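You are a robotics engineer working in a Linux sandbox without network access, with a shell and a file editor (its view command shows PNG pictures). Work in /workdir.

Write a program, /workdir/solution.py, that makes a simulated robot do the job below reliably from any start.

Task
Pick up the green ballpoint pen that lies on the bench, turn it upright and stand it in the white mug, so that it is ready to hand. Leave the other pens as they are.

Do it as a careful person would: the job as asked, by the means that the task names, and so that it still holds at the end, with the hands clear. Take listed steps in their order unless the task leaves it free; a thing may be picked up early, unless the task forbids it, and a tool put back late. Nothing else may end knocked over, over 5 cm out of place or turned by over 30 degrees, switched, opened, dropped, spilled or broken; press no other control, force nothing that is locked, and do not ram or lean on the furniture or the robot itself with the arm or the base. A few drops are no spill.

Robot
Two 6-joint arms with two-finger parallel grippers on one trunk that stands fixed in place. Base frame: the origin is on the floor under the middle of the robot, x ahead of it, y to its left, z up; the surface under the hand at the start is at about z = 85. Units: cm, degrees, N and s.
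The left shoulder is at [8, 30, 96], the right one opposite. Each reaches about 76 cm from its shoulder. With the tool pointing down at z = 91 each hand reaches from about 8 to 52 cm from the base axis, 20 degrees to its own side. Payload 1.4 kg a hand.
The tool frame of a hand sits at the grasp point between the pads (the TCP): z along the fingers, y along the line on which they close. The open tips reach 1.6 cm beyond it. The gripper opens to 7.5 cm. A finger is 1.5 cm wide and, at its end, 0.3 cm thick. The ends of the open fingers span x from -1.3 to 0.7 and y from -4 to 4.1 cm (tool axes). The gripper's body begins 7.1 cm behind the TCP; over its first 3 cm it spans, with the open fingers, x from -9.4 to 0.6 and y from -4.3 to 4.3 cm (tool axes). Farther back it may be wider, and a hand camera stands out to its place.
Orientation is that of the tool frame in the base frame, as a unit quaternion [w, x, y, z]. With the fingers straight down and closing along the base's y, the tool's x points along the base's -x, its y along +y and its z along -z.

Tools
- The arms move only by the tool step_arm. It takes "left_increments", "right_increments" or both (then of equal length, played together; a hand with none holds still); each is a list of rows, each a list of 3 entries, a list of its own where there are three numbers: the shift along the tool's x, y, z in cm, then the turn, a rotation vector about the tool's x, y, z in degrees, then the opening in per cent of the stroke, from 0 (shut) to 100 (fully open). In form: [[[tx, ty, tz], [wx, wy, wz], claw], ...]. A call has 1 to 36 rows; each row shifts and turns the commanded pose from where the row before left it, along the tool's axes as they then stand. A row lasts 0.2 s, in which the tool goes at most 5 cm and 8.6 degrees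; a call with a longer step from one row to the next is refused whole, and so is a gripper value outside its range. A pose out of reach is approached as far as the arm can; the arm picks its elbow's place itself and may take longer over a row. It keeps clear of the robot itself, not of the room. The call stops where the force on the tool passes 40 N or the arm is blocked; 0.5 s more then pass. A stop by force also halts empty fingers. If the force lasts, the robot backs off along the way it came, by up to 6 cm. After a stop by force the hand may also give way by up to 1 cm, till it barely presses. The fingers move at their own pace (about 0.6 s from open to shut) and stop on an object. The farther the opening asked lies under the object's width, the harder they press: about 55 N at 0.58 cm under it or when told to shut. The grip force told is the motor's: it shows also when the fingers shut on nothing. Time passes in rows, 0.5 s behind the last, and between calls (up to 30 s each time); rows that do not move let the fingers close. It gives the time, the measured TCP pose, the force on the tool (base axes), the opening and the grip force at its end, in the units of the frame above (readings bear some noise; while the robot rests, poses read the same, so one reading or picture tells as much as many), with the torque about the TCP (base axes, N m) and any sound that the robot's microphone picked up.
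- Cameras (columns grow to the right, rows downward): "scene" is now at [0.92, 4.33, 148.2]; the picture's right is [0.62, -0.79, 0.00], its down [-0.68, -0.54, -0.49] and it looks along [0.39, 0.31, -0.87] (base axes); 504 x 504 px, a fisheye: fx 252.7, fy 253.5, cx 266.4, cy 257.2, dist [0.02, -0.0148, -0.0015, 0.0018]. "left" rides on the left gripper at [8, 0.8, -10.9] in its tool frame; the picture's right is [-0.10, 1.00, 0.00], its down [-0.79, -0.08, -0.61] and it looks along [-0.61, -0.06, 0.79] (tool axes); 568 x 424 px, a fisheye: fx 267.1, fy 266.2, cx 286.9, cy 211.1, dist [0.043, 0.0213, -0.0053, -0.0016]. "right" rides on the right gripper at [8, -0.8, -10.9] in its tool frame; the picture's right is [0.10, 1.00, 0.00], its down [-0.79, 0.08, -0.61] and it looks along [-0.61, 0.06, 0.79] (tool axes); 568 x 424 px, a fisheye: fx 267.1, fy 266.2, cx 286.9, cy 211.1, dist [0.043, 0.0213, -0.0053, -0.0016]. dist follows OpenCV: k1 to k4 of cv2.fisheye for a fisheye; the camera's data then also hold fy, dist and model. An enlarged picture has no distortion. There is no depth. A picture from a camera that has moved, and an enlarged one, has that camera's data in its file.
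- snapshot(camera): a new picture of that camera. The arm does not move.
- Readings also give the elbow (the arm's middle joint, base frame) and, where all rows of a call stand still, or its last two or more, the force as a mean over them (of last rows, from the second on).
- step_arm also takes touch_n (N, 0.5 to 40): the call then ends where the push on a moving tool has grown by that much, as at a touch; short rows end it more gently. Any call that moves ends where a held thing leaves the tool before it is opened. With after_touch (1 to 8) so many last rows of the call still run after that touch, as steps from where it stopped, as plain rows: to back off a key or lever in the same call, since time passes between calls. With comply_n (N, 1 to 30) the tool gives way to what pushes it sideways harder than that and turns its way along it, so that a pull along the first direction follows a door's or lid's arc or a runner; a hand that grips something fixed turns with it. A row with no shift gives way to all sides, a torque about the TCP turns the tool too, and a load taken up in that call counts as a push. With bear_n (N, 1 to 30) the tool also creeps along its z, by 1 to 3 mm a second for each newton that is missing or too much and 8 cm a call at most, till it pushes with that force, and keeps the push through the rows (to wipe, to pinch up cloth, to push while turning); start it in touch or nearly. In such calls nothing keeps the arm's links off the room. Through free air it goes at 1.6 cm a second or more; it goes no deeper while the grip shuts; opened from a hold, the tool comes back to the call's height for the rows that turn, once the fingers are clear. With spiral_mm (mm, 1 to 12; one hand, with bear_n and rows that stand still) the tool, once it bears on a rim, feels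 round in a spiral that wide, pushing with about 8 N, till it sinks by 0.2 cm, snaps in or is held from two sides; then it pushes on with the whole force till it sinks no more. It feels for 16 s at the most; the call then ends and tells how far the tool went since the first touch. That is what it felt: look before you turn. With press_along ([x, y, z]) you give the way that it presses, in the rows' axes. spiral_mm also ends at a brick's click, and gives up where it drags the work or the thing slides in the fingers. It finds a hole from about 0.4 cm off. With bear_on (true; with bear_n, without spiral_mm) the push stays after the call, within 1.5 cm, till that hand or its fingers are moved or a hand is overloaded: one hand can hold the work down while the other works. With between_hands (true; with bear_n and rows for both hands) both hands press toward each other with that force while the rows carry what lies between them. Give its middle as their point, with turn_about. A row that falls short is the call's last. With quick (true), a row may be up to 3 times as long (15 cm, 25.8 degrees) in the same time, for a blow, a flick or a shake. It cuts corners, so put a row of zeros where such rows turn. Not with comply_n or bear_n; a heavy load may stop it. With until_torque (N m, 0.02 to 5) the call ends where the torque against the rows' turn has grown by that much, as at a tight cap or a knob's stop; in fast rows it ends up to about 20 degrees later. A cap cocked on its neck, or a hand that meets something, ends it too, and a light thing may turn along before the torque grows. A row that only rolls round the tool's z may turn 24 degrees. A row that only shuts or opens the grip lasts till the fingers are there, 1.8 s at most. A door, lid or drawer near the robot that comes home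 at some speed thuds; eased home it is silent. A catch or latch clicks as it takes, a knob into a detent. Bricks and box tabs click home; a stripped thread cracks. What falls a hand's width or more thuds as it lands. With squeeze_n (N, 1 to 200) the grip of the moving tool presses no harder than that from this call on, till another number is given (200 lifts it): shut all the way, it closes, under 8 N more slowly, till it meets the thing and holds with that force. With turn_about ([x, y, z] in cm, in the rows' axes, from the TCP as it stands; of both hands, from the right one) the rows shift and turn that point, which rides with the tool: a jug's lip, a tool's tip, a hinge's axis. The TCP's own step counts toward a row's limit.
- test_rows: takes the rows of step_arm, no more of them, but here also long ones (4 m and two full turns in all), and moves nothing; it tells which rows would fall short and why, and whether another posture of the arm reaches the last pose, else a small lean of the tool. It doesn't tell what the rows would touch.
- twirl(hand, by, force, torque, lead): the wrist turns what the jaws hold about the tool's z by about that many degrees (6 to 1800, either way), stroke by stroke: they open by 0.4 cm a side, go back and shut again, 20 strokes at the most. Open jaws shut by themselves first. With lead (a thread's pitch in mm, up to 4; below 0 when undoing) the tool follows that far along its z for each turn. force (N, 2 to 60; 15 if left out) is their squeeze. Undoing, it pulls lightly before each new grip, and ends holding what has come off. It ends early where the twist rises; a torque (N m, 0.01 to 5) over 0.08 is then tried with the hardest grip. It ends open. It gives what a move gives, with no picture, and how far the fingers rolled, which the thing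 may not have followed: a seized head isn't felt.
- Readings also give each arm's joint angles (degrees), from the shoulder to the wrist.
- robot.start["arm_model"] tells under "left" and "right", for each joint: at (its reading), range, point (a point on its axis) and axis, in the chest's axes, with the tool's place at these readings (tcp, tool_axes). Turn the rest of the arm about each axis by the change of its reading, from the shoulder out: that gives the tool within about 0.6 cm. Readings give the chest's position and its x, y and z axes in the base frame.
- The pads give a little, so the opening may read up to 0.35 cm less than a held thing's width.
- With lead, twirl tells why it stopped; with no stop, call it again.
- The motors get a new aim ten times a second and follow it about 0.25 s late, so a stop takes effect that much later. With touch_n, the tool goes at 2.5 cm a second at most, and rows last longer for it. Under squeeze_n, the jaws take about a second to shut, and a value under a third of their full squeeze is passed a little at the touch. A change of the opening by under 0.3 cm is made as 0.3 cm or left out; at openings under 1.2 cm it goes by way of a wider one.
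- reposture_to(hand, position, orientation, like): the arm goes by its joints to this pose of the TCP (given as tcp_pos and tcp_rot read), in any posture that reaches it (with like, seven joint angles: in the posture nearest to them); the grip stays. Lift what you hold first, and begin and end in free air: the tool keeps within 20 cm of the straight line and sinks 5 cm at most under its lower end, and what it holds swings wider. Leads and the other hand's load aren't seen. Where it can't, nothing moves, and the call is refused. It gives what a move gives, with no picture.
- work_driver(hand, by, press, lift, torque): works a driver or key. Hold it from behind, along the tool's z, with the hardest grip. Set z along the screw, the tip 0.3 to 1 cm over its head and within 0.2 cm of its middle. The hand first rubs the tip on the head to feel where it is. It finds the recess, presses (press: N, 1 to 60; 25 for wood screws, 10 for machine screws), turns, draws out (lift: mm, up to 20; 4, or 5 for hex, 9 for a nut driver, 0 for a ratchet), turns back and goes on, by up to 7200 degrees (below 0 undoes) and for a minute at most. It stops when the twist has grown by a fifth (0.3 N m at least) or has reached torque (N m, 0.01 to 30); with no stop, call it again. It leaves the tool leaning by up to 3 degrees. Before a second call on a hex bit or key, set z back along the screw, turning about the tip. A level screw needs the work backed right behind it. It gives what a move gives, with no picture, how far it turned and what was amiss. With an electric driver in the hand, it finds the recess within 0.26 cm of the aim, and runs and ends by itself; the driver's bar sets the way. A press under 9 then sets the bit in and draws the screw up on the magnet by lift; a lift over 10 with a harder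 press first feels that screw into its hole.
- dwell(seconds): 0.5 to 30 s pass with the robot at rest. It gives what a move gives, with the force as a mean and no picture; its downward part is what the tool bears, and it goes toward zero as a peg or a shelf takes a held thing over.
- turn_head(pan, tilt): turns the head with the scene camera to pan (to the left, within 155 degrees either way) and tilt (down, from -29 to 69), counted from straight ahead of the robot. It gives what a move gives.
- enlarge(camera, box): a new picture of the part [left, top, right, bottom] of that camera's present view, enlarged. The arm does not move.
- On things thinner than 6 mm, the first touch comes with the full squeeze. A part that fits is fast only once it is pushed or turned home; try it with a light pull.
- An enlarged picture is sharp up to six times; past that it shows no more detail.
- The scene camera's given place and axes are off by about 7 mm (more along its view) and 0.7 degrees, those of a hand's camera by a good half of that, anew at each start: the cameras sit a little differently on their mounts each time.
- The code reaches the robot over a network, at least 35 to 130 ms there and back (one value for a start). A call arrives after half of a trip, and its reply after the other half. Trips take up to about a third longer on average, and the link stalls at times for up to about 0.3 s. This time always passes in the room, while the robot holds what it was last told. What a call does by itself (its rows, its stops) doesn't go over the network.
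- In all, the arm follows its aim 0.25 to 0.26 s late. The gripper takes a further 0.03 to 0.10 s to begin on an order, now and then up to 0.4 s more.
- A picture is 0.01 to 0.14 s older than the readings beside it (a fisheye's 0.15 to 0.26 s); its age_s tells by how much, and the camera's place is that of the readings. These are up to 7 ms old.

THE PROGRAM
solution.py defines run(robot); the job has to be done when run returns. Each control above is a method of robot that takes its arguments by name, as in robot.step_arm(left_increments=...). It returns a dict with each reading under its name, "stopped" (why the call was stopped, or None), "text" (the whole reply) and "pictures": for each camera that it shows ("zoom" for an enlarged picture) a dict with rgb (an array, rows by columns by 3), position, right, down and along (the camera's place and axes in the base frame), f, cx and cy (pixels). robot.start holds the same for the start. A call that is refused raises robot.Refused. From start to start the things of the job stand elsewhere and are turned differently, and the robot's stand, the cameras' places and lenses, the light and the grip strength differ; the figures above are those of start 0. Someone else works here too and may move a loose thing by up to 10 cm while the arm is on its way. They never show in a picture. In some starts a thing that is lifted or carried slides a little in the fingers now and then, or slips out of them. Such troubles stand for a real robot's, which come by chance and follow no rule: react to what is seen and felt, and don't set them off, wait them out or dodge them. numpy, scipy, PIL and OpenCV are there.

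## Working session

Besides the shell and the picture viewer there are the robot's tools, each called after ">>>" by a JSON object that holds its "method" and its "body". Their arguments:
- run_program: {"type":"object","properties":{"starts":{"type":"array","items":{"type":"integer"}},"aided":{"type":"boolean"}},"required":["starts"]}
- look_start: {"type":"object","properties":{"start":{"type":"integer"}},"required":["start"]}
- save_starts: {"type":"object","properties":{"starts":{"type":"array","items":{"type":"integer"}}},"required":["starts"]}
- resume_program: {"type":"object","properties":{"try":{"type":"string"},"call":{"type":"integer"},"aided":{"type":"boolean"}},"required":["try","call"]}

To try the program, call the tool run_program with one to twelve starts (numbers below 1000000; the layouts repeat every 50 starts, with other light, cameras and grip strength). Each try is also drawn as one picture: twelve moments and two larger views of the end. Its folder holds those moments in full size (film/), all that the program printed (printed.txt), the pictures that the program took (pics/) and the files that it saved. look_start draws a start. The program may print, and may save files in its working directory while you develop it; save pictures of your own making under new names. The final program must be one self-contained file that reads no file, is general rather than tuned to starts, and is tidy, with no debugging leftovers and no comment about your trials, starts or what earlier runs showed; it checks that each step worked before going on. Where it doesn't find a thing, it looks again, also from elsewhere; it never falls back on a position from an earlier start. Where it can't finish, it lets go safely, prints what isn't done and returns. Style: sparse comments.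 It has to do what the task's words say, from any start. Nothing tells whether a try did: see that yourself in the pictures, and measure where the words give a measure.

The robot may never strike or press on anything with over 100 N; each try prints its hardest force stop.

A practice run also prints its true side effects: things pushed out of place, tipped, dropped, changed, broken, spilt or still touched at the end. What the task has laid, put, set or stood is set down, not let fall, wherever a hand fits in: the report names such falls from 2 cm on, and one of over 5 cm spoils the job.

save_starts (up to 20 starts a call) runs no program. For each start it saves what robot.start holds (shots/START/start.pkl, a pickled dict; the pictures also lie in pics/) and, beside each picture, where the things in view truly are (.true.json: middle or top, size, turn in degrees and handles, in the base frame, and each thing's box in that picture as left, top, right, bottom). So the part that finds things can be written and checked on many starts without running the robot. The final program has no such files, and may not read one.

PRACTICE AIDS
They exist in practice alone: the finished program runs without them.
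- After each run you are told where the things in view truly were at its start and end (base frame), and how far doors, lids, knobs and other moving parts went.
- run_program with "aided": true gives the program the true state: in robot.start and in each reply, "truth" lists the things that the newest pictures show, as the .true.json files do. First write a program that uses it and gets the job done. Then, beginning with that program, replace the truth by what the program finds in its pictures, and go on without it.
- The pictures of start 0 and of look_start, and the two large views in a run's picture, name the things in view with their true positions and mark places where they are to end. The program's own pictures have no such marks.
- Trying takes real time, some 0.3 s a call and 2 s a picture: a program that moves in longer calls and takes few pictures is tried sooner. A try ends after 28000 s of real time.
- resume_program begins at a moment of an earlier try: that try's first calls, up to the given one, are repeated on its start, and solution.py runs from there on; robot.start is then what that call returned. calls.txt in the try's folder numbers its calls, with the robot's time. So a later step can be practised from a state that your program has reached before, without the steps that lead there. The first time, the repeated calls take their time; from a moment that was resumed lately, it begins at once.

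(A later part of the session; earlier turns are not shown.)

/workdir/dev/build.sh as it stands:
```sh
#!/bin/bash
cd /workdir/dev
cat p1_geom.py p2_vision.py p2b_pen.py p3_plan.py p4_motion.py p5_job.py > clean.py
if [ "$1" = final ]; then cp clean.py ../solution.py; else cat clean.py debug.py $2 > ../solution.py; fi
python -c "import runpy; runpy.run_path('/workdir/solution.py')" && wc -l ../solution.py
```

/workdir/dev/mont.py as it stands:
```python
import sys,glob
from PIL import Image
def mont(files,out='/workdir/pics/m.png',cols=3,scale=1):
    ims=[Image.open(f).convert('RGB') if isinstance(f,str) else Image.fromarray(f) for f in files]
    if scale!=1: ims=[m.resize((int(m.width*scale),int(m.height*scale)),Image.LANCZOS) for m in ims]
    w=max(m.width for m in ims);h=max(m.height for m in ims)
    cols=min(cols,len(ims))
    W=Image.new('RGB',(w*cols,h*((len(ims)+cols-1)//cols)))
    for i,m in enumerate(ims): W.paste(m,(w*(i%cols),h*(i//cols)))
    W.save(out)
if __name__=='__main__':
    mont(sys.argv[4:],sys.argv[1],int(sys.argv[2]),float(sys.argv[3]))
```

```bash
cd /workdir/dev; cat p3_plan.py p4_motion.py
```

```text
# ---------------------------------------------------------------- planning

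class Room:
    """What the arms have to keep away from."""

    def __init__(self, mug, pen):
        self.mug = mug
        self.clutter = np.zeros((0, 3))
        ends = pen_ends(pen)[:, 0]
        self.work_x = ends.min()
        self.far_x = ends.max()

    def shift(self, by):
        self.mug = self.mug._replace(centre=self.mug.centre + by)
        self.clutter = self.clutter + by
        self.work_x, self.far_x = self.work_x + by[0], self.far_x + by[0]

    def bench_points(self):
        x, y = combinations(np.arange(self.work_x - 20, self.far_x + 10, 0.5), np.arange(-40, 40, 0.5))
        return np.stack([x, y, np.full(len(x), BENCH + PEN_RADIUS)], -1)

    def gaps(self, centres, radii):
        """Room around each ball; whatever stands behind the pen's place counts as a wall."""
        wall = self.far_x - centres[..., 0] - radii
        wall = np.maximum(wall, 9.0 - norm((centres - self.mug.centre)[..., :2]))
        gaps = np.minimum(mug_gaps(centres, radii, self.mug), wall)
        return np.minimum(gaps, centres[..., 2] - radii - BENCH)


def best_of(score):
    i = int(np.argmax(score))
    return i if np.isfinite(score[i]) else None


PICK_OPENING = 3.4
TIP_HALF = np.arange(2.8, 6.3, 0.7)
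BUTTON_HALF = np.arange(8.2, 11.1, 0.7)


def above_grasp(p, R):
    return p + 5.0 * UP - 2.5 * R[..., 2]


def plan_pick(room, pen, hand, places):
    """A fingertip grasp on the lying pen: score, place on the pen, orientation."""
    s, tilt, skew, lean, flip = combinations(
        places, np.arange(-10, 47, 4), (-16, -8, 0, 8, 16), (-12, -6, 0, 6, 12), (0, 180))
    azimuth = heading(pen.axis) + flip + skew
    R = turn(level(azimuth), lean) @ aim(azimuth, tilt)
    p = pen_point(pen, s) - R @ FINGERTIP_PAD
    q = joints_for(hand, p, R)
    above = joints_for(hand, above_grasp(p, R), R)
    margin = np.minimum(joint_margin(q), joint_margin(above))
    gap = np.full(len(s), np.inf)
    distance = distance_to_pen(pen, room.clutter)
    beside = room.clutter[(distance > 1.3) & (distance < 6.0)]
    for joints in (q, above):
        centres, radii = arm_balls(hand, joints, PICK_OPENING)
        gap = np.minimum(gap, room.gaps(centres, radii)[:, FINGERTIP_BALLS:].min(-1))
        gap = np.minimum(gap, mug_gaps(centres, radii, room.mug).min(-1))
        if len(beside):
            gap = np.minimum(gap, 0.8 + ball_gaps(centres[:, :8], radii[:8], beside, 0.3).min(-1))
    score = (np.minimum(margin, 25) / 5 + 3 * np.minimum(gap, 2.5) - np.abs(s - places[2]) / 1.5 - np.abs(tilt - 32) / 12
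             - np.abs(skew) / 6 - np.abs(lean) / 4 - flip / 90)
    i = best_of(np.where((margin > 4) & (gap > 0.2), score, -np.inf))
    return None if i is None else (score[i], s[i], R[i])


TAKE_OPENING = 4.5
TAKE_BACK = 5.5
UPRIGHT_GRASP = (11.3, (60, 66, 72))
PASSING_GRASP = (3.5, (90, 110, 130))


def plan_handover(room, giver, held, present, grasp):
    """The giver's pose, and the taker's orientation for a grasp (place on the pen, finger angles)."""
    taker, (place, angles) = OTHER[giver], grasp
    inward = -SIDE[giver]
    azimuth, tilt, roll, y, z = combinations(
        inward * np.arange(-30, 121, 15), np.arange(20, 111, 15), np.arange(-90, 91, 30),
        (-12, -4, 4, 12), BENCH + np.array([13, 16, 20, 24, 29]))
    Rg = aim(azimuth, tilt, roll)
    pg = np.stack([np.full(len(y), room.work_x), y, z], -1) - Rg @ pen_point(held, PEN_LENGTH / 2)
    qg = joints_for(giver, pg, Rg)
    away = joints_for(giver, pg - 4.0 * Rg[..., 2], Rg)
    margin = np.minimum(joint_margin(qg), joint_margin(away))
    gap = room.gaps(*arm_balls(giver, qg, 3.0, held)).min(-1)
    keep = (margin > 10) & (gap > 2.0)
    pg, Rg, qg, z = pg[keep], Rg[keep], qg[keep], z[keep]
    base = -turn_size(Rg, present) / 60 - (z - BENCH) / 5
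    margin, gap = margin[keep], gap[keep]

    g, spin, angle = combinations(np.arange(len(pg)), np.arange(0, 360, 15), angles)
    g = g.astype(int)
    pen = pen_to_base(held, pg[g], Rg[g])
    closing = (turn(pen.axis, spin) @ col(unit(np.cross(pen.axis, UP + 1e-3))))[..., 0]
    across = np.cross(closing, pen.axis)
    fingers = col(np.sin(np.radians(angle))) * across - col(np.cos(np.radians(angle))) * pen.axis
    Rt = np.stack([np.cross(closing, fingers), closing, fingers], -1)
    pt = pen_point(pen, place) - Rt @ FINGER_PAD
    qt, back = joints_for(taker, pt, Rt), joints_for(taker, pt - TAKE_BACK * fingers, Rt)
    margin = np.minimum(margin[g], np.minimum(joint_margin(qt), joint_margin(back)))
    score = base[g] + np.minimum(margin, 30) / 5 - np.abs(angle - np.median(angles)) / 8 - np.abs(qt[:, 5]) / 60
    top = np.argsort(-np.where(margin > 10, score, -np.inf))[:min(2500, int(np.sum(margin > 10)))]
    if not len(top):
        return None

    giver_balls = arm_balls(giver, qg[g[top]], 3.0)
    taker_balls = arm_balls(taker, qt[top], TAKE_OPENING)
    apart = ball_gaps(*taker_balls, *giver_balls).min(-1)
    gap = np.minimum(gap[g[top]], room.gaps(*taker_balls).min(-1))
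    gap = np.minimum(gap, room.gaps(*arm_balls(taker, back[top], TAKE_OPENING)).min(-1))
    eye = pt[top] - 0.5 * TAKE_BACK * fingers[top] + Rt[top] @ camera_in_tool(taker)
    targets = pen.tip[top, None] + col(np.linspace(1.5, 12.5, 6)) * pen.axis[top, None]
    sight = sight_gap(eye, targets, giver_balls[0][:, FINGERTIP_BALLS:], giver_balls[1][FINGERTIP_BALLS:])
    score = score[top] + 2 * np.minimum(apart, 3.5) + np.minimum(gap, 4) + 2 * np.minimum(sight, 1.0)
    i = best_of(np.where((apart > 1.2) & (gap > 2.0), score, -np.inf))
    return None if i is None else (pg[g[top[i]]], Rg[g[top[i]]], Rt[top[i]])


HOVER = 4.0
# An outstretched hand hangs lower than its readings tell.
SAG = np.array([0.0, 0.0, -1.6])


def tip_place(mug, axis, height):
    """A little to the side to which the pen leans, so that it comes to rest steeply against the rim."""
    return mug.centre + height * UP + 0.6 * unit(axis * [1, 1, 0])


def plan_upright(room, hand, held, eye):
    """The hand's orientation that holds the pen upright over the mug and in it."""
    azimuth, lean = combinations(np.arange(-180, 180, 6), (-7, 6, 11, 16))
    slope = angle_between(held.axis, -UP)
    R = aim(azimuth, slope + lean) @ align(held.axis, aim(0.0, slope).T @ UP)
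    p = tip_place(room.mug, R @ held.axis, MUG_FLOOR) - R @ held.tip
    inside = joints_for(hand, p, R)
    over = joints_for(hand, p + (MUG_HEIGHT - MUG_FLOOR + HOVER) * UP - SAG, R)
    margin = np.minimum(joint_margin(inside), joint_margin(over))
    centres, radii = arm_balls(hand, inside, 2.0)
    gap = room.gaps(centres, radii)[:, FINGERTIP_BALLS:].min(-1)
    rim = room.mug.centre + MUG_HEIGHT * UP + MUG_RADIUS * level(np.arange(0, 360, 45))
    sight = sight_gap(eye, rim, *arm_balls(hand, over, 1.0))
    score = np.minimum(margin, 30) / 5 + np.minimum(gap, 1.0) + np.minimum(sight, 3.0) - (lean + 7) / 4 - np.abs(over[:, 4]) / 30
    i = best_of(np.where((margin > 5) & (gap > -0.5), score, -np.inf))
    return None if i is None else R[i]


def plan_lay(room, hand, held):
    """A pose in which the held pen lies level on a free part of the bench."""
    azimuth, back, y = combinations(np.arange(-180, 180, 10), (0, 3, 6), np.arange(-30, 31, 4))
    R = aim(azimuth, np.degrees(np.arctan(-held.axis[2] / held.axis[0])))
    p = np.stack([room.work_x - back, y, np.full(len(y), BENCH + 1.0)], -1) - R @ pen_point(held, PEN_LENGTH / 2)
    q = joints_for(hand, p, R)
    margin = np.minimum(joint_margin(q), joint_margin(joints_for(hand, p + 6 * UP, R)))
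    centres, radii = arm_balls(hand, q, PICK_OPENING, held)
    gap = room.gaps(centres + 6 * UP, radii).min(-1)
    gap = np.minimum(gap, mug_gaps(centres, radii, room.mug).min(-1))
    if len(room.clutter):
        lying = p[:, None] + pen_point(held, np.linspace(0, PEN_LENGTH, 5)) @ np.swapaxes(R, -1, -2)
        gap = np.minimum(gap, ball_gaps(lying, 2.0, room.clutter[::3], 0.5).min(-1))
    score = np.minimum(margin, 25) / 5 + np.minimum(gap, 5.0) - np.abs(y) / 10 - angle_between(R @ held.axis, level(0)) / 40
    i = best_of(np.where((margin > 5) & (gap > 0.5), score, -np.inf))
    return None if i is None else (p[i], R[i])


def joint_line(a, b):
    return a + np.linspace(0, 1, 2 + int(np.abs(b - a).max() / 3))[:, None] * (b - a)


def plan_route(room, hand, start, goal, opening, held, other_balls):
    """Joint angles along the shortest of several ways round the mug and the other arm."""
    def variants(p, R):
        shifted = [p + up * UP - back * R[:, 2] for up in (0, 4, 8, 14) for back in (0, 6)]
        q = joints_for(hand, np.array(shifted), np.array([R] * len(shifted)))
        return [q[0]] + [v for v in q[1:] if joint_margin(v) > 2]

    def room_left(q):
        centres, radii = arm_balls(hand, q, opening, held)
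        return np.minimum(room.gaps(centres, radii), ball_gaps(centres, radii, *other_balls)), centres

    starts, goals = variants(*start), variants(*goal)
    wanted = np.minimum(3.0, np.minimum(room_left(starts[0])[0], room_left(goals[0])[0]))
    routes = []
    for a in starts:
        for b in goals:
            q = np.vstack([joint_line(starts[0], a), joint_line(a, b), joint_line(b, goals[0])])
            gaps, centres = room_left(q)
            cost = norm(np.diff(centres, axis=0)).mean(-1).sum() + 40 * max(0.0, (wanted - gaps).max())
            if held is not None:
                middle = pen_to_base(held, *pose_for(hand, q))
                x = pen_point(middle, PEN_LENGTH / 2)[:, 0]
                cost += 5 * max(0.0, min(x[0], x[-1], room.work_x - 4) - x.min())
            routes.append((cost, (np.minimum(wanted, 0.7) - gaps).max(), q))
    passable = [r for r in routes if r[1] < 0.3]
    return min(passable, key=lambda r: r[0])[2] if passable else None


# ---------------------------------------------------------------- motion

STILL = (np.zeros(3), np.zeros(3))


class Arms:
    """Moves that always start from the measured pose, so that errors don't add up."""

    def __init__(self, robot):
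        self.robot = robot
        self.state = dict(robot.start)
        self.opening = {hand: STROKE for hand in SIDE}

    def note(self, reply):
        self.state.update(reply)
        return reply["stopped"]

    def pose(self, hand):
        w, x, y, z = self.state[hand + "_tcp_rot"]
        return np.array(self.state[hand + "_tcp_pos"], float), Rotation.from_quat([x, y, z, w]).as_matrix()

    def width(self, hand):
        return self.state[hand + "_gripper_width"]

    def balls(self, hand):
        return arm_balls(hand, joints_for(hand, *self.pose(hand)), self.width(hand))

    def play(self, hand, rows, **options):
        claw = float(np.clip(100 * self.opening[hand] / STROKE, 0, 100))
        rows = [[[float(v) for v in shift], [float(v) for v in spin], claw] for shift, spin in rows]
        for i in range(0, len(rows), 36):
            stopped = self.note(self.robot.step_arm(**{hand + "_increments": rows[i:i + 36]}, **options))
            if stopped:
                return stopped
        return None

    def follow(self, hand, positions, rotations, pace=2.5, **options):
        """Go through the poses, at most pace cm a row, with a soft start and end."""
        p, R = self.pose(hand)
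        positions, rotations = np.vstack([p, positions]), np.concatenate([R[None], rotations])
        effort = np.maximum(norm(np.diff(positions, axis=0)) / pace, turn_size(rotations[1:], rotations[:-1]) / 6.0)
        marks = np.r_[0, np.cumsum(effort + 1e-6)]
        count = int(np.ceil(marks[-1])) + (2 if marks[-1] > 1 else 0)
        steps = np.ones(count)
        steps[[0, -1]] = 0.4
        poses = [(p, R)]
        for t in np.cumsum(steps) / steps.sum() * marks[-1]:
            i = min(int(np.searchsorted(marks, t)), len(marks) - 1)
            share = (t - marks[i - 1]) / (marks[i] - marks[i - 1])
            spin = Rotation.from_matrix(rotations[i - 1].T @ rotations[i]).as_rotvec()
            poses.append((positions[i - 1] + share * (positions[i] - positions[i - 1]),
                          rotations[i - 1] @ Rotation.from_rotvec(share * spin).as_matrix()))
        rows = [(A.T @ (b - a), Rotation.from_matrix(A.T @ B).as_rotvec(degrees=True))
                for (a, A), (b, B) in zip(poses, poses[1:])]
        return self.play(hand, rows, **options)

    def glide(self, hand, p, R=None, **options):
        R = self.pose(hand)[1] if R is None else R
        return self.follow(hand, np.array([p]), np.array([R]), **options)

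    def shift(self, hand, by, **options):
        return self.glide(hand, self.pose(hand)[0] + by, **options)

    def settle(self, hand, p, R, within=0.25):
        for _ in range(3):
            now, facing = self.pose(hand)
            if norm(p - now) < within and turn_size(R, facing) < 1.5:
                break
            stopped = self.glide(hand, p, R, pace=1.2)
            if stopped:
                return stopped
        return None

    def set_opening(self, hand, opening, **options):
        self.opening[hand] = opening
        return self.play(hand, [STILL] * 2, **options)
```

```bash
cd /workdir/dev; cat p5_job.py; cat debug.py
```

```text
# ---------------------------------------------------------------- the job

SEARCH_MIDDLE, SEARCH_REACH = np.array([55.0, 0.0, BENCH]), np.array([25.0, 42.0])
SEARCH_CORNERS = SEARCH_MIDDLE + np.array([[-19, -42, 0], [-19, 42, 0], [23, -42, 10], [23, 42, 10]])
IN_MUG = object()
USUAL_HOLD = Pen(FINGER_PAD + UPRIGHT_GRASP[0] * aim(0, 66).T @ -UP, aim(0, 66).T @ UP)


def between_pads(held):
    """A pen in the tool's axes, moved into the plane in which the fingers meet."""
    return Pen(held.tip * [1, 0, 1], unit(held.axis * [1, 0, 1]))


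class Job:
    def __init__(self, robot):
        self.arms = Arms(robot)
        self.eyes = Eyes(robot, self.arms)
        self.room = None
        self.held = {}

    # ------------------------------------------------------------ looking

    def find_mug_near(self, camera, centre, least_seen=0.65):
        picture = self.eyes.look(camera, centre + np.array([[0, 0, 2], [0, 0, 8]]), 10.0)
        centre, _ = best_rims(picture, centre, 2.4, 0.15, least_seen=least_seen)[0]
        centre, score = best_rims(picture, centre, 0.2, 0.04, least_seen=least_seen)[0]
        return Mug(centre, find_handles(picture, centre)) if score > 0.6 else None

    def find_mug(self, camera):
        picture = self.eyes.look(camera, SEARCH_CORNERS, 0.0)
        for centre, score in best_rims(picture, SEARCH_MIDDLE, SEARCH_REACH, 0.3, count=3):
            mug = self.find_mug_near(camera, centre) if score > 0.4 else None
            if mug is not None:
                return mug
        return None

    def find_pen(self, camera):
        picture = self.eyes.look(camera, SEARCH_CORNERS, 0.0)
        places = [at_height(picture, patch.mean(0), BENCH + 1.0) for patch in green_patches(picture, 0.1)]
        places = [p for p in places if np.all(np.abs(p - SEARCH_MIDDLE)[:2] < SEARCH_REACH + 4)]
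        for place in places[:4]:
            for pen in lying_pens(self.eyes.look(camera, place[None], 12.0)):
                if distance_to_pen(pen, place) < 4.0:
                    return pen
        return None

    def search(self, find, name):
        """Look with the head, then from the sides with the cameras of the free hands."""
        for pan in (0, 15):
            self.eyes.turn_head(pan)
            found = find("scene")
            if found is not None:
                return found
        for hand in SIDE:
            if hand not in self.held:
                p, R = self.arms.pose(hand)
                self.arms.glide(hand, p + 6 * UP, aim(-40 * SIDE[hand], 15))
                found = find(hand)
                self.arms.glide(hand, p, R)
                if found is not None:
                    return found
        raise Setback(f"the {name} is nowhere to be seen")

    def mug_stayed(self):
        """Whether the mug stands where it stood, as far as the arms let it be seen."""
        known = self.room.mug
        mug = self.find_mug_near("scene", known.centre, least_seen=0.33)
        if mug is None or norm(mug.centre - known.centre) > 1.0:
            mug = self.find_mug("scene")
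        if mug is not None:
            stayed = norm(mug.centre - known.centre) <= 1.0
            self.room.mug = known if stayed else mug
            return stayed
        rim = known.centre + MUG_HEIGHT * UP + MUG_RADIUS * level(np.arange(0, 360, 20))
        eye = self.eyes.view("scene")["position"]
        hidden = [min(sight_gap(eye, point[None], *self.arms.balls(hand)) for hand in SIDE) < 0.5 for point in rim]
        if np.mean(hidden) < 0.3:
            raise Setback("the mug has gone from its place")
        return True

    def see_pen(self, camera, guess, slack, swing, sure_end=0):
        picture = self.eyes.look(camera, pen_ends(guess), 1.0 + np.max(slack))
        return locate_pen(picture, guess, slack, swing, sure_end)

    def pen_in(self, hand):
        return pen_to_base(self.held[hand], *self.arms.pose(hand))

    def see_held(self, hand):
        """Measure anew how the pen sits in the hand; tells how far its tip has shifted."""
        before = self.held[hand]
        pen = self.see_pen(hand, self.pen_in(hand), 1.0, 0.1) or self.see_pen(hand, self.pen_in(hand), 4.0, 0.5)
        if pen is not None:
            self.held[hand] = between_pads(pen_to_tool(pen, *self.arms.pose(hand)))
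        return norm(self.held[hand].tip - before.tip)

    def pen_stands_in_mug(self, camera):
        mug = self.room.mug if camera == "scene" else self.find_mug(camera)
        if mug is None:
            return False
        return green_in_mug(self.eyes.look(camera, mug.centre[None] + MUG_HEIGHT * UP, 8.0), mug) > 0.5

    def find_pen_anywhere(self, camera):
        if self.room is not None and self.pen_stands_in_mug(camera):
            return IN_MUG
        return self.find_pen(camera)

    # ------------------------------------------------------------ moving

    def check(self, stopped=None):
        for hand in list(self.held):
            if self.arms.width(hand) < 0.4:
                del self.held[hand]
                raise Setback("the pen slipped out of the fingers")
        if stopped:
            raise Setback(f"a move was stopped ({stopped})")

    def move(self, hand, p, R):
        self.check(self.arms.settle(hand, p, R))

    def travel(self, hand, p, R):
        opening = max(self.arms.opening[hand], self.arms.width(hand))
        route = plan_route(self.room, hand, self.arms.pose(hand), (p, R), opening,
                           self.held.get(hand), self.arms.balls(OTHER[hand]))
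        if route is None:
            raise Setback(f"no free way for the {hand} arm")
        self.check(self.arms.follow(hand, *pose_for(hand, route[1:]), pace=3.0))
        self.move(hand, p, R)

    def back_off(self, hand, back, up=0.0):
        p, R = self.arms.pose(hand)
        self.move(hand, p - back * R[:, 2] + up * UP, R)

    def park(self, hand):
        """Out of the head's view of the work; a held pen is kept over the bench."""
        if hand in self.held:
            p, R = np.array([self.room.work_x - 2, 33 * SIDE[hand], BENCH + 25]), aim(0, 55)
        else:
            p, R = np.array([36, 36 * SIDE[hand], BENCH + 18]), aim(0, 30)
        now, facing = self.arms.pose(hand)
        if self.room is None:
            raised = np.r_[now[:2], max(now[2], BENCH + 14)]
            self.check(self.arms.follow(hand, np.array([raised, p]), np.array([facing, R])))
        elif norm(now - p) > 3:
            self.travel(hand, p, R)

    def touch_down(self, hand):
        """Sink with a light push until something bears the hand."""
        for _ in range(3):
            p, R = self.arms.pose(hand)
            self.check(self.arms.play(hand, [STILL] * 10, bear_n=2, press_along=(R.T @ -UP).tolist()))
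            if p[2] - self.arms.pose(hand)[0][2] < 2.3:
                return
        raise Setback("nothing was felt under the hand")

    def grip(self, hand, pen):
        self.arms.set_opening(hand, 0.0)
        if not 0.55 < self.arms.width(hand) < 1.7:
            return False
        self.held[hand] = between_pads(pen_to_tool(pen, *self.arms.pose(hand)))
        return True

    def release(self, hand, back, up=0.0):
        self.held.pop(hand, None)
        self.arms.set_opening(hand, PICK_OPENING)
        self.back_off(hand, back, up)

    # ------------------------------------------------------------ steps

    def upright_pose(self, hand, held):
        return plan_upright(self.room, hand, held, self.eyes.view("scene")["position"])

    def choose_pick(self, pen):
        plans = []
        for hand in SIDE:
            for places, last, cost in ((TIP_HALF, OTHER[hand], 0), (BUTTON_HALF, hand, 5)):
                plan = plan_pick(self.room, pen, hand, places)
                if plan is not None and self.upright_pose(last, USUAL_HOLD) is not None:
                    plans.append((plan[0] - cost, hand, *plan[1:]))
        if not plans:
            raise Setback("no hand can get at the pen")
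        return max(plans, key=lambda plan: plan[0])[1:]

    def pick_up(self, pen):
        hand, place, planned = self.choose_pick(pen)
        first = pen

        def grasp():
            R = turn(UP, heading(pen.axis) - heading(first.axis)) @ planned
            return pen_point(pen, place) - R @ FINGERTIP_PAD, R

        def seen_again(reach):
            seen = self.see_pen(hand, pen, np.array([reach, reach, 1.0]), np.array([0.15, 0.15, 0.08]))
            if seen is None or distance_to_pen(seen, pen_point(pen, place)) > 1.5 * reach \
                    or angle_between(seen.axis, first.axis) > 15:
                raise Setback("the pen is not where it lay")
            return seen

        self.arms.opening[hand] = PICK_OPENING
        p, R = grasp()
        self.travel(hand, above_grasp(p, R), R)
        pen = seen_again(2.0)
        if not self.mug_stayed():
            raise Setback("the mug has been moved")
        self.allow_for((pen_point(first, place) - pen_point(pen, place)) * [1, 1, 0])

        for _ in range(3):
            p, R = grasp()
            self.move(hand, p + 2.0 * UP, R)
            pen = seen_again(1.0)
            p, R = grasp()
            self.move(hand, p + 1.8 * UP, R)
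            self.touch_down(hand)
            pen = seen_again(1.0)
            miss = pen_point(pen_to_tool(pen, *self.arms.pose(hand)), place) - FINGERTIP_PAD
            if abs(miss[1]) < 0.9 and norm(miss) < 1.8 and self.grip(hand, pen):
                p, R = self.arms.pose(hand)
                self.move(hand, p + [-2.0, 0.0, 4.0], R)
                return
            self.release(hand, 0.0, 3.0)
        raise Setback("the fingers did not get hold of the pen")

    def allow_for(self, error):
        """Bring the head's view of the room into line with what a hand has seen."""
        self.eyes.scene_error = self.eyes.scene_error + error
        self.room.shift(-error)

    def pass_on(self, giver, grasp):
        taker = OTHER[giver]
        plan = plan_handover(self.room, giver, self.held[giver], self.arms.pose(giver)[1], grasp)
        if plan is None:
            return self.lay_down(giver)
        self.travel(giver, *plan[:2])
        first = pen = self.pen_in(giver)

        def pose(back):
            R = align(first.axis, pen.axis) @ plan[2]
            return pen_point(pen, grasp[0]) - R @ FINGER_PAD - back * R[:, 2], R

        sure_end = int(grasp[0] > PEN_LENGTH / 2)
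        self.arms.opening[taker] = TAKE_OPENING
        self.travel(taker, *pose(TAKE_BACK))
        pen = self.see_pen(taker, first, 1.5, 0.1, sure_end) or self.see_pen(taker, first, 5.0, 0.5, sure_end)
        if pen is None:
            raise Setback("the offered pen can't be made out")
        if norm(pen_point(pen, grasp[0]) - pen_point(first, grasp[0])) > 3.0 or angle_between(pen.axis, first.axis) > 15:
            self.held[giver] = between_pads(pen_to_tool(pen, *self.arms.pose(giver)))
            raise Setback("the pen has slid in the fingers")

        self.move(taker, *pose(TAKE_BACK - 1.0))
        for _ in range(3):
            self.move(taker, *pose(0.0))
            pen = self.see_pen(taker, pen, 1.0, 0.05, sure_end) or pen
            if norm(pose(0.0)[0] - self.arms.pose(taker)[0]) < 0.6:
                break
        if not self.grip(taker, pen):
            self.release(taker, TAKE_BACK)
            raise Setback("the other hand missed the pen")
        self.release(giver, 4.0)
        self.park(giver)

    def lay_down(self, hand):
        pose = plan_lay(self.room, hand, self.held[hand])
        if pose is None:
            raise Setback("there is no place to lay the pen down")
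        p, R = pose
        self.travel(hand, p + 6 * UP, R)
        self.move(hand, p + 2 * UP, R)
        self.touch_down(hand)
        self.release(hand, 0.0, 6.0)

    def stand_in_mug(self, hand):
        def pose(height):
            held = self.held[hand]
            return tip_place(self.room.mug, R @ held.axis, height) - R @ held.tip - error, R

        error, R = SAG, self.upright_pose(hand, self.held[hand])
        self.travel(hand, *pose(MUG_HEIGHT + HOVER))
        if not self.mug_stayed() or self.see_held(hand) > 1.5:
            return
        pen = self.pen_in(hand)
        seen = self.see_pen("scene", pen._replace(tip=pen.tip + SAG), np.array([0.7, 1.2, 0.8]), 0.05)
        if seen is not None:
            error = seen.tip - pen.tip
        self.move(hand, *pose(MUG_HEIGHT + 2.0))
        if not self.mug_stayed():
            return self.back_off(hand, 0.0, HOVER)

        self.move(hand, *pose(MUG_FLOOR + 1.8))
        self.touch_down(hand)
        depth = BENCH + MUG_HEIGHT - (self.pen_in(hand).tip + error)[2]
        if depth < 5.5 or not self.mug_stayed():
            self.back_off(hand, 0.0, depth + HOVER)
            raise Setback("the pen did not reach the bottom of the mug")
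        self.release(hand, 7.0, 2.0)

    def carry_on(self):
        """Take the pen a step further, from the hand that holds it."""
        hand, held = next(iter(self.held.items()))
        self.mug_stayed()
        near_tip = place_on_pen(held, FINGER_PAD) < 7.4
        if not near_tip:
            self.see_held(hand)
        if not near_tip and self.upright_pose(hand, self.held[hand]) is not None:
            self.stand_in_mug(hand)
        elif self.upright_pose(OTHER[hand] if near_tip else hand, USUAL_HOLD) is not None:
            self.pass_on(hand, UPRIGHT_GRASP if near_tip else PASSING_GRASP)
        else:
            self.lay_down(hand)

    def attempt(self):
        """Tells whether the pen stands in the mug; if it doesn't, sets about it."""
        if len(self.held) == 2:
            self.release(next(iter(self.held)), 4.0)
        for hand in sorted(SIDE, key=lambda hand: hand in self.held):
            self.park(hand)
        mug = self.search(self.find_mug, "white mug")
        if self.room is not None:
            self.room.mug = mug
        if not self.held:
            pen = self.search(self.find_pen_anywhere, "green pen")
            if pen is IN_MUG:
                return True
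            self.room = self.room or Room(mug, pen)
            self.room.clutter = find_clutter(self.eyes.look("scene", SEARCH_CORNERS, 0.0), self.room.bench_points())
            self.pick_up(pen)
        for _ in range(8):
            if self.held:
                self.carry_on()
        return False

    def let_go(self):
        for hand in list(self.held):
            for step in (self.lay_down, self.park):
                try:
                    step(hand)
                except Setback:
                    pass


def run(robot):
    job, trouble = Job(robot), "it was not seen there"
    for _ in range(10):
        try:
            if job.attempt():
                print("The green pen stands in the white mug.")
                return
        except (Setback, robot.Refused) as setback:
            trouble = setback
            print(f"Starting afresh: {trouble}.")
    job.let_go()
    print(f"Not done: the green pen does not stand in the white mug; {trouble}.")


# ================= development harness (not part of the final program)
import pickle, functools, time
np.set_printoptions(precision=2, suppress=True, linewidth=200)
_run = run
LOG, TRACE, LAST = [], [], {}


def _say(*a):
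    TRACE.append(" ".join(str(x) for x in a).replace("array", "").replace("np.float64", ""))


def _truth():
    T = LAST.get("truth") or []
    out = {}
    pens = [t for t in T if "ballp" in t["name"] and (abs(t["tilt"] - 90) > 0.5 or t["yaw"] not in (90, -90))]
    if pens:
        c = np.array(pens[0]["centre"])
        b = [t for t in T if t["name"] == "pen button" and abs(norm(np.array(t["centre"]) - c) - 6.9) < .45]
        out["pen"] = (c, unit(np.array(b[0]["centre"]) - c) if b else None)
    for t in T:
        if t["name"] == "mug":
            c = np.array(t["centre"]) - 1.9 * level(t["yaw"]); c[2] -= 4.7
            out["mug"] = (c, t["yaw"])
    return out


class _Proxy:
    def __init__(self, robot):
        self.r = robot
        self.start, self.Refused = robot.start, robot.Refused
        self.n = 0

    def __getattr__(self, name):
        f = getattr(self.r, name)

        def call(**kw):
            self.n += 1
            reply = f(**kw)
            if "truth" in reply and name == "enlarge":
                LAST["truth"] = reply["truth"]
            if reply.get("stopped"):
                _say("      STOPPED", self.n, reply["stopped"], "|", reply["text"][:400])
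            elif name == "step_arm" and "sound" in reply["text"].lower():
                _say("      SOUND", self.n, [l for l in reply["text"].split("\n") if "sound" in l.lower()])
            return reply
        return call


def _show(v):
    if isinstance(v, Pen):
        return "Pen(c %s ax %s)" % (pen_point(v, 6.35), v.axis)
    if isinstance(v, Mug):
        return "Mug(%s %s)" % (v.centre[:2], heading(v.handles)[:4].round())
    if isinstance(v, np.ndarray) and v.shape == (3, 3):
        return "R(z %s y %s)" % (v[:, 2], v[:, 1])
    if isinstance(v, tuple):
        return "(" + ", ".join(_show(x) for x in v) + ")"
    if callable(v):
        return ""
    return str(round(v, 2)) if isinstance(v, float) else str(v)


DEPTH = [0]


def _wrap(name, before=False, truth=None):
    f = getattr(Job, name)

    def g(self, *a, **k):
        pad = "  " * DEPTH[0]
        if before:
            _say(pad + ">", name, *[_show(x) for x in a], "call", self.arms.robot.n, "t", self.arms.state.get("clock"))
        DEPTH[0] += 1
        try:
            r = f(self, *a, **k)
        except Setback as e:
            _say(pad + "!", name, e)
            raise
        finally:
            DEPTH[0] -= 1
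        if name in ("move", "touch_down", "grip", "release"):
            h = a[0]; s = self.arms.state
            _say(pad + name, h, self.arms.pose(h)[0], "err %s" % (self.arms.pose(h)[0] - a[1]) if name == "move" else "", "w", s[h + "_gripper_width"], "F", s[h + "_ft_force"], _show(self.held.get(h, "")) if name == "grip" else "", "call", self.arms.robot.n)
        elif not before:
            _say(pad + name, *[_show(x) for x in a[:2]], "->", _show(r), "| true", _show(_truth().get(truth)) if truth else "", "pic", len(LOG) - 1)
        return r
    setattr(Job, name, g)


for _n in ("attempt", "pick_up", "pass_on", "stand_in_mug", "lay_down", "park", "travel"):
    _wrap(_n, True)
for _n in ("move", "touch_down", "grip", "release", "choose_pick", "see_held", "mug_stayed", "pen_stands_in_mug"):
    _wrap(_n)
_wrap("see_pen", truth="pen"); _wrap("find_pen", truth="pen"); _wrap("find_mug_near", truth="mug")
_look = Eyes.look


def _look2(self, camera, points, margin):
    pic = _look(self, camera, points, margin)
    small = dict(pic, rgb=cv2.imencode(".png", pic["rgb"])[1], open=cv2.imencode(".png", pic["open"])[1])
    LOG.append(dict(cam=camera, pic=small, truth=LAST.get("truth"), call=self.robot.n,
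                    state={k: v for k, v in self.arms.state.items() if k not in ("pictures", "truth", "arm_model")}))
    return pic


Eyes.look = _look2
_locate = locate_pen


def locate_pen(picture, guess, slack, swing, sure_end=0):
    LOG[-1]["locate"] = (tuple(guess), slack, swing, sure_end)
    return _locate(picture, guess, slack, swing, sure_end)


def run(robot):
    try:
        _run(_Proxy(robot))
    finally:
        pickle.dump(LOG, open("log.pkl", "wb"))
        open("trace.txt", "w").write("\n".join(TRACE) + "\n")
```

```bash
cd /workdir/dev; ./build.sh; ls ../runs | tail -12; ls ../runs/011_start8; cat summ.py showlog.py; cat ../runs/011_start7/trace.txt | cut -c1-260
```

```text
1263 ../solution.py
009_start4
009_start5
010_start1
010_start4
011_start0
011_start2
011_start3
011_start5
011_start6
011_start7
011_start8
011_start9
calls.txt
film
film.png
log.pkl
pics
printed.txt
solution.py
trace.txt
import sys,glob,re,os
for d in sorted(glob.glob(f'/workdir/runs/{sys.argv[1]}_*'),key=lambda d:int(d.split('start')[1])):
    T=open(d+'/trace.txt').read().split('\n')
    print('==',os.path.basename(d))
    for l in T:
        if re.search(sys.argv[2],l): print('  ',l.strip()[:230])
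import pickle,sys,cv2,numpy as np
from mont import mont
def load(run):
    log=pickle.load(open(f'/workdir/runs/{run}/log.pkl','rb'))
    for l in log:
        for k in ('rgb','open'): l['pic'][k]=cv2.imdecode(l['pic'][k],cv2.IMREAD_UNCHANGED)
    return log
if __name__=='__main__':
    ims=[]; cache={}
    for a in sys.argv[1:]:
        if 'start' in a: log=load(a); run=a; continue
        l=log[int(a.rstrip('m'))]; im=l['pic']['rgb'].copy()
        if a.endswith('m'): im[l['pic']['open']==0,0]=255
        cv2.putText(im,f"{run} {a} {l['cam']}",(5,15),0,.5,(255,255,0)); ims.append(im)
    mont(ims,cols=3,scale=0.8)
> attempt call 0 t 0.0
  > park left call 0 t 0.0
  > park right call 1 t 3.0
  find_mug_near scene [52.2  6.3 85. ] -> Mug([52.09  6.38] [171. 174.]) | true ([51.99  7.17 85.  ], 173.0) pic 1
  find_pen scene -> Pen(c [ 65.56 -10.73  85.59] ax [1. 0. 0.]) | true ([ 65.6 -10.1  85.8], None) pic 3
  > pick_up Pen(c [ 65.56 -10.73  85.59] ax [1. 0. 0.]) call 11 t 8.9
    choose_pick Pen(c [ 65.56 -10.73  85.59] ax [1. 0. 0.]) -> (right, 4.2, R(z [ 0.62  0.   -0.79] y [-0.  1.  0.])) | true  pic 4
    > travel right [ 61.22 -10.74  93.64] R(z [ 0.62  0.   -0.79] y [-0.  1.  0.]) call 11 t 8.9
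      move right [ 61.32 -10.69  93.63] err [ 0.1   0.05 -0.01] w 3.36 F [-5.9, -2.7, -0.8]  call 13
    see_pen right Pen(c [ 65.56 -10.73  85.59] ax [1. 0. 0.]) -> Pen(c [ 64.25 -10.4   85.18] ax [ 1.    0.02 -0.04]) | true ([ 65.6 -10.1  85.8], [1.   0.01 0.  ]) pic 5
      find_mug_near scene [52.09  6.38 85.  ] -> Mug([52.09  6.38] [171. 174.]) | true ([51.99  7.17 85.  ], 173.0) pic 6
    mug_stayed -> True | true  pic 6
    move right [ 61.38 -10.42  88.06] err [-0.07  0.03 -0.29] w 3.36 F [-0.4, 0.6, -0.5]  call 19
    see_pen right Pen(c [ 64.25 -10.4   85.18] ax [ 1.    0.02 -0.04]) -> Pen(c [ 64.22 -10.33  85.1 ] ax [ 1.    0.02 -0.08]) | true ([ 65.6 -10.1  85.8], None) pic 7
    move right [ 61.38 -10.42  88.06] err [-0.04 -0.02 -0.1 ] w 3.36 F [-0.4, 0.6, -0.5]  call 20
    touch_down right [ 61.58 -10.34  86.05]  w 3.36 F [1.0, 0.6, 2.3]  call 21
    see_pen right Pen(c [ 64.22 -10.33  85.1 ] ax [ 1.    0.02 -0.08]) -> Pen(c [ 63.99 -10.32  85.11] ax [ 1.    0.02 -0.07]) | true ([ 65.6 -10.1  85.8], None) pic 8
    grip right [ 61.59 -10.32  85.92]  w 0.86 F [0.6, -0.4, 1.0] Pen(c [-1.37  0.    2.13] ax [-0.74  0.    0.68]) call 23
    move right [ 59.47 -10.39  89.95] err [-0.12 -0.07  0.03] w 0.86 F [5.1, 1.9, -0.8]  call 26
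    find_mug_near scene [50.78  6.68 85.  ] -> Mug([50.78  6.68] [171. 174.]) | true ([51.99  7.17 85.  ], 173.0) pic 9
  mug_stayed -> True | true  pic 9
  > pass_on right (11.3, (60, 66, 72)) call 27 t 26.5
    > travel right [55.77 -6.14 97.45] R(z [ 0.64  0.64 -0.42] y [-0.71  0.71  0.  ]) call 27 t 26.5
      move right [55.7  -6.17 97.37] err [-0.07 -0.03 -0.08] w 0.86 F [-0.7, 1.4, -0.8]  call 29
    > travel left [ 58.07   3.37 101.63] R(z [ 0.42 -0.83 -0.37] y [ 0.08  0.44 -0.89]) call 29 t 31.0
      move left [ 58.25   3.39 101.59] err [ 0.18  0.02 -0.04] w 4.5 F [-7.1, 2.4, -1.3]  call 31
    see_pen left Pen(c [57.47 -4.39 97.72] ax [0.65 0.65 0.38]) -> Pen(c [ 57.12  -2.04 101.32] ax [0.63 0.66 0.41]) | true ([57.9 -2.9 99.7], [0.62 0.65 0.43]) pic 10
  ! pass_on the pen has slid in the fingers
! attempt the pen has slid in the fingers
> attempt call 33 t 35.8
  > park left call 33 t 35.8
    > travel left [ 36.  36. 103.] R(z [ 0.5   0.   -0.87] y [0. 1. 0.]) call 33 t 35.8
      move left [ 35.97  36.09 102.92] err [-0.03  0.09 -0.08] w 4.5 F [0.7, -1.5, -1.0]  call 35
  > park right call 35 t 40.9
    > travel right [ 55.9 -33.  110. ] R(z [ 0.82  0.   -0.57] y [0. 1. 0.]) call 35 t 40.9
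      move right [ 55.81 -33.04 110.2 ] err [-0.09 -0.04  0.2 ] w 0.86 F [-2.3, 1.4, -1.1]  call 37
  find_mug_near scene [50.7  6.9 85. ] -> Mug([50.74  6.68] [171. 174.]) | true ([51.99  7.17 85.  ], 173.0) pic 12
    find_mug_near scene [50.74  6.68 85.  ] -> Mug([50.74  6.68] [171. 174.]) | true ([51.99  7.17 85.  ], 173.0) pic 13
  mug_stayed -> True | true  pic 13
  > pass_on right (11.3, (60, 66, 72)) call 42 t 46.0
    > travel right [54.11 -7.27 94.55] R(z [ 0.23  0.88 -0.42] y [-0.78  0.43  0.45]) call 42 t 46.0
      move right [54.27 -7.3  94.4 ] err [ 0.16 -0.03 -0.15] w 0.86 F [2.1, 0.0, 2.8]  call 44
    > travel left [ 57.67   3.5  101.11] R(z [ 0.5  -0.79 -0.35] y [-0.02  0.4  -0.92]) call 44 t 52.0
      move left [ 57.8    3.59 101.06] err [ 0.13  0.09 -0.05] w 4.5 F [-7.4, 1.9, 0.3]  call 46
    see_pen left Pen(c [57.77 -4.46 97.66] ax [0.6  0.74 0.31]) -> Pen(c [55.14 -3.07 97.51] ax [0.61 0.73 0.3 ]) | true ([56.2 -3.7 95.8], [0.57 0.75 0.33]) pic 14
    move left [ 55.55   4.12 100.46] err [-0.13 -0.   -0.09] w 4.5 F [3.6, -0.9, -0.1]  call 50
    move left [57.8   0.58 98.91] err [-0.05  0.07 -0.05] w 4.5 F [-3.8, 1.6, 0.3]  call 52
    see_pen left Pen(c [55.14 -3.07 97.51] ax [0.61 0.73 0.3 ]) -> Pen(c [55.13 -2.87 97.32] ax [0.61 0.73 0.29]) | true ([56.2 -3.7 95.7], [0.57 0.75 0.33]) pic 15
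    grip left [57.87  0.54 98.91]  w 1.27 F [-1.9, 1.3, 0.4] Pen(c [4.21 0.   1.96] ax [-0.92  0.   -0.39]) call 54
      move right [ 53.16 -10.78  96.02] err [-0.11  0.02 -0.  ] w 3.36 F [1.0, -0.4, -1.1]  call 58
    release right [ 53.16 -10.78  96.02]  w 3.36 F [1.0, -0.4, -1.1]  call 58
    > park right call 58 t 69.6
      > travel right [ 36. -36. 103.] R(z [ 0.5   0.   -0.87] y [0. 1. 0.]) call 58 t 69.6
        move right [ 35.86 -36.14 102.99] err [-0.14 -0.14 -0.01] w 3.36 F [-0.5, -0.6, -0.1]  call 60
    find_mug_near scene [50.74  6.68 85.  ] -> Mug([50.75  6.41] [12. 15. 18. 21.]) | true ([51.99  7.17 85.  ], 173.0) pic 16
  mug_stayed -> True | true  pic 16
    see_pen left Pen(c [55.11 -3.01 97.48] ax [0.62 0.73 0.29]) -> Pen(c [55.13 -2.87 97.34] ax [0.64 0.71 0.3 ]) | true ([56.1 -3.7 95.7], [0.57 0.75 0.34]) pic 17
  see_held left -> 0.22 | true  pic 17
  > stand_in_mug left call 62 t 73.8
    > travel left [ 52.2    5.84 110.96] R(z [ 0.76 -0.44 -0.48] y [0.5  0.87 0.  ]) call 62 t 73.8
      move left [ 52.22   5.85 110.83] err [ 0.02  0.01 -0.13] w 1.25 F [1.9, -0.6, -0.9]  call 64
      find_mug_near scene [50.74  6.68 85.  ] -> Mug([50.74  6.6 ] [171.]) | true ([51.99  7.17 85.  ], 173.0) pic 18
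    mug_stayed -> True | true  pic 18
      see_pen left Pen(c [ 51.94   6.   106.27] ax [ 0.11 -0.06  0.99]) -> Pen(c [ 52.71   5.77 105.84] ax [ 0.11 -0.09  0.99]) | true ([ 52.8   6.2 105.2], [ 0.04 -0.1   0.99]) pic 19
    see_held left -> 0.81 | true  pic 19
    see_pen scene Pen(c [ 52.62   5.61 104.24] ax [ 0.12 -0.07  0.99]) -> Pen(c [ 52.83   5.97 104.3 ] ax [ 0.11 -0.14  0.98]) | true ([ 52.8   6.2 105.2], [ 0.04 -0.1   0.99]) pic 20
    move left [ 51.19   5.45 109.26] err [-0.09  0.1  -0.02] w 1.24 F [4.0, -2.5, 3.0]  call 68
      find_mug_near scene [50.74  6.68 85.  ] -> Mug([50.7   6.72] [171. 174.]) | true ([51.99  7.17 85.  ], 173.0) pic 21
    mug_stayed -> True | true  pic 21
    move left [ 51.28   5.3  100.55] err [-0.   -0.05 -0.13] w 1.24 F [-2.0, 1.7, 0.8]  call 71
    touch_down left [51.57  5.13 97.53]  w 1.24 F [-0.6, 0.6, 2.0]  call 73
      find_mug_near scene [50.74  6.68 85.  ] -> Mug([50.67  6.54] [0. 3. 6. 9.]) | true ([51.99  7.17 85.  ], 173.0) pic 22
    mug_stayed -> True | true  pic 22
      move left [ 46.01   8.19 102.42] err [-0.06 -0.09 -0.03] w 3.44 F [5.7, -2.6, 0.9]  call 77
    release left [ 46.01   8.19 102.42]  w 3.44 F [5.7, -2.6, 0.9]  call 77
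> attempt call 77 t 93.9
  > park left call 77 t 93.9
    > travel left [ 36.  36. 103.] R(z [ 0.5   0.   -0.87] y [0. 1. 0.]) call 77 t 93.9
      move left [ 35.96  36.12 103.21] err [-0.04  0.12  0.21] w 3.44 F [0.3, 0.8, -0.2]  call 79
  > park right call 79 t 97.9
  find_mug_near scene [50.7  6.9 85. ] -> Mug([50.66  6.64] [171. 174.]) | true ([51.99  7.17 85.  ], 173.0) pic 24
  pen_stands_in_mug scene -> True | true  pic 25
```

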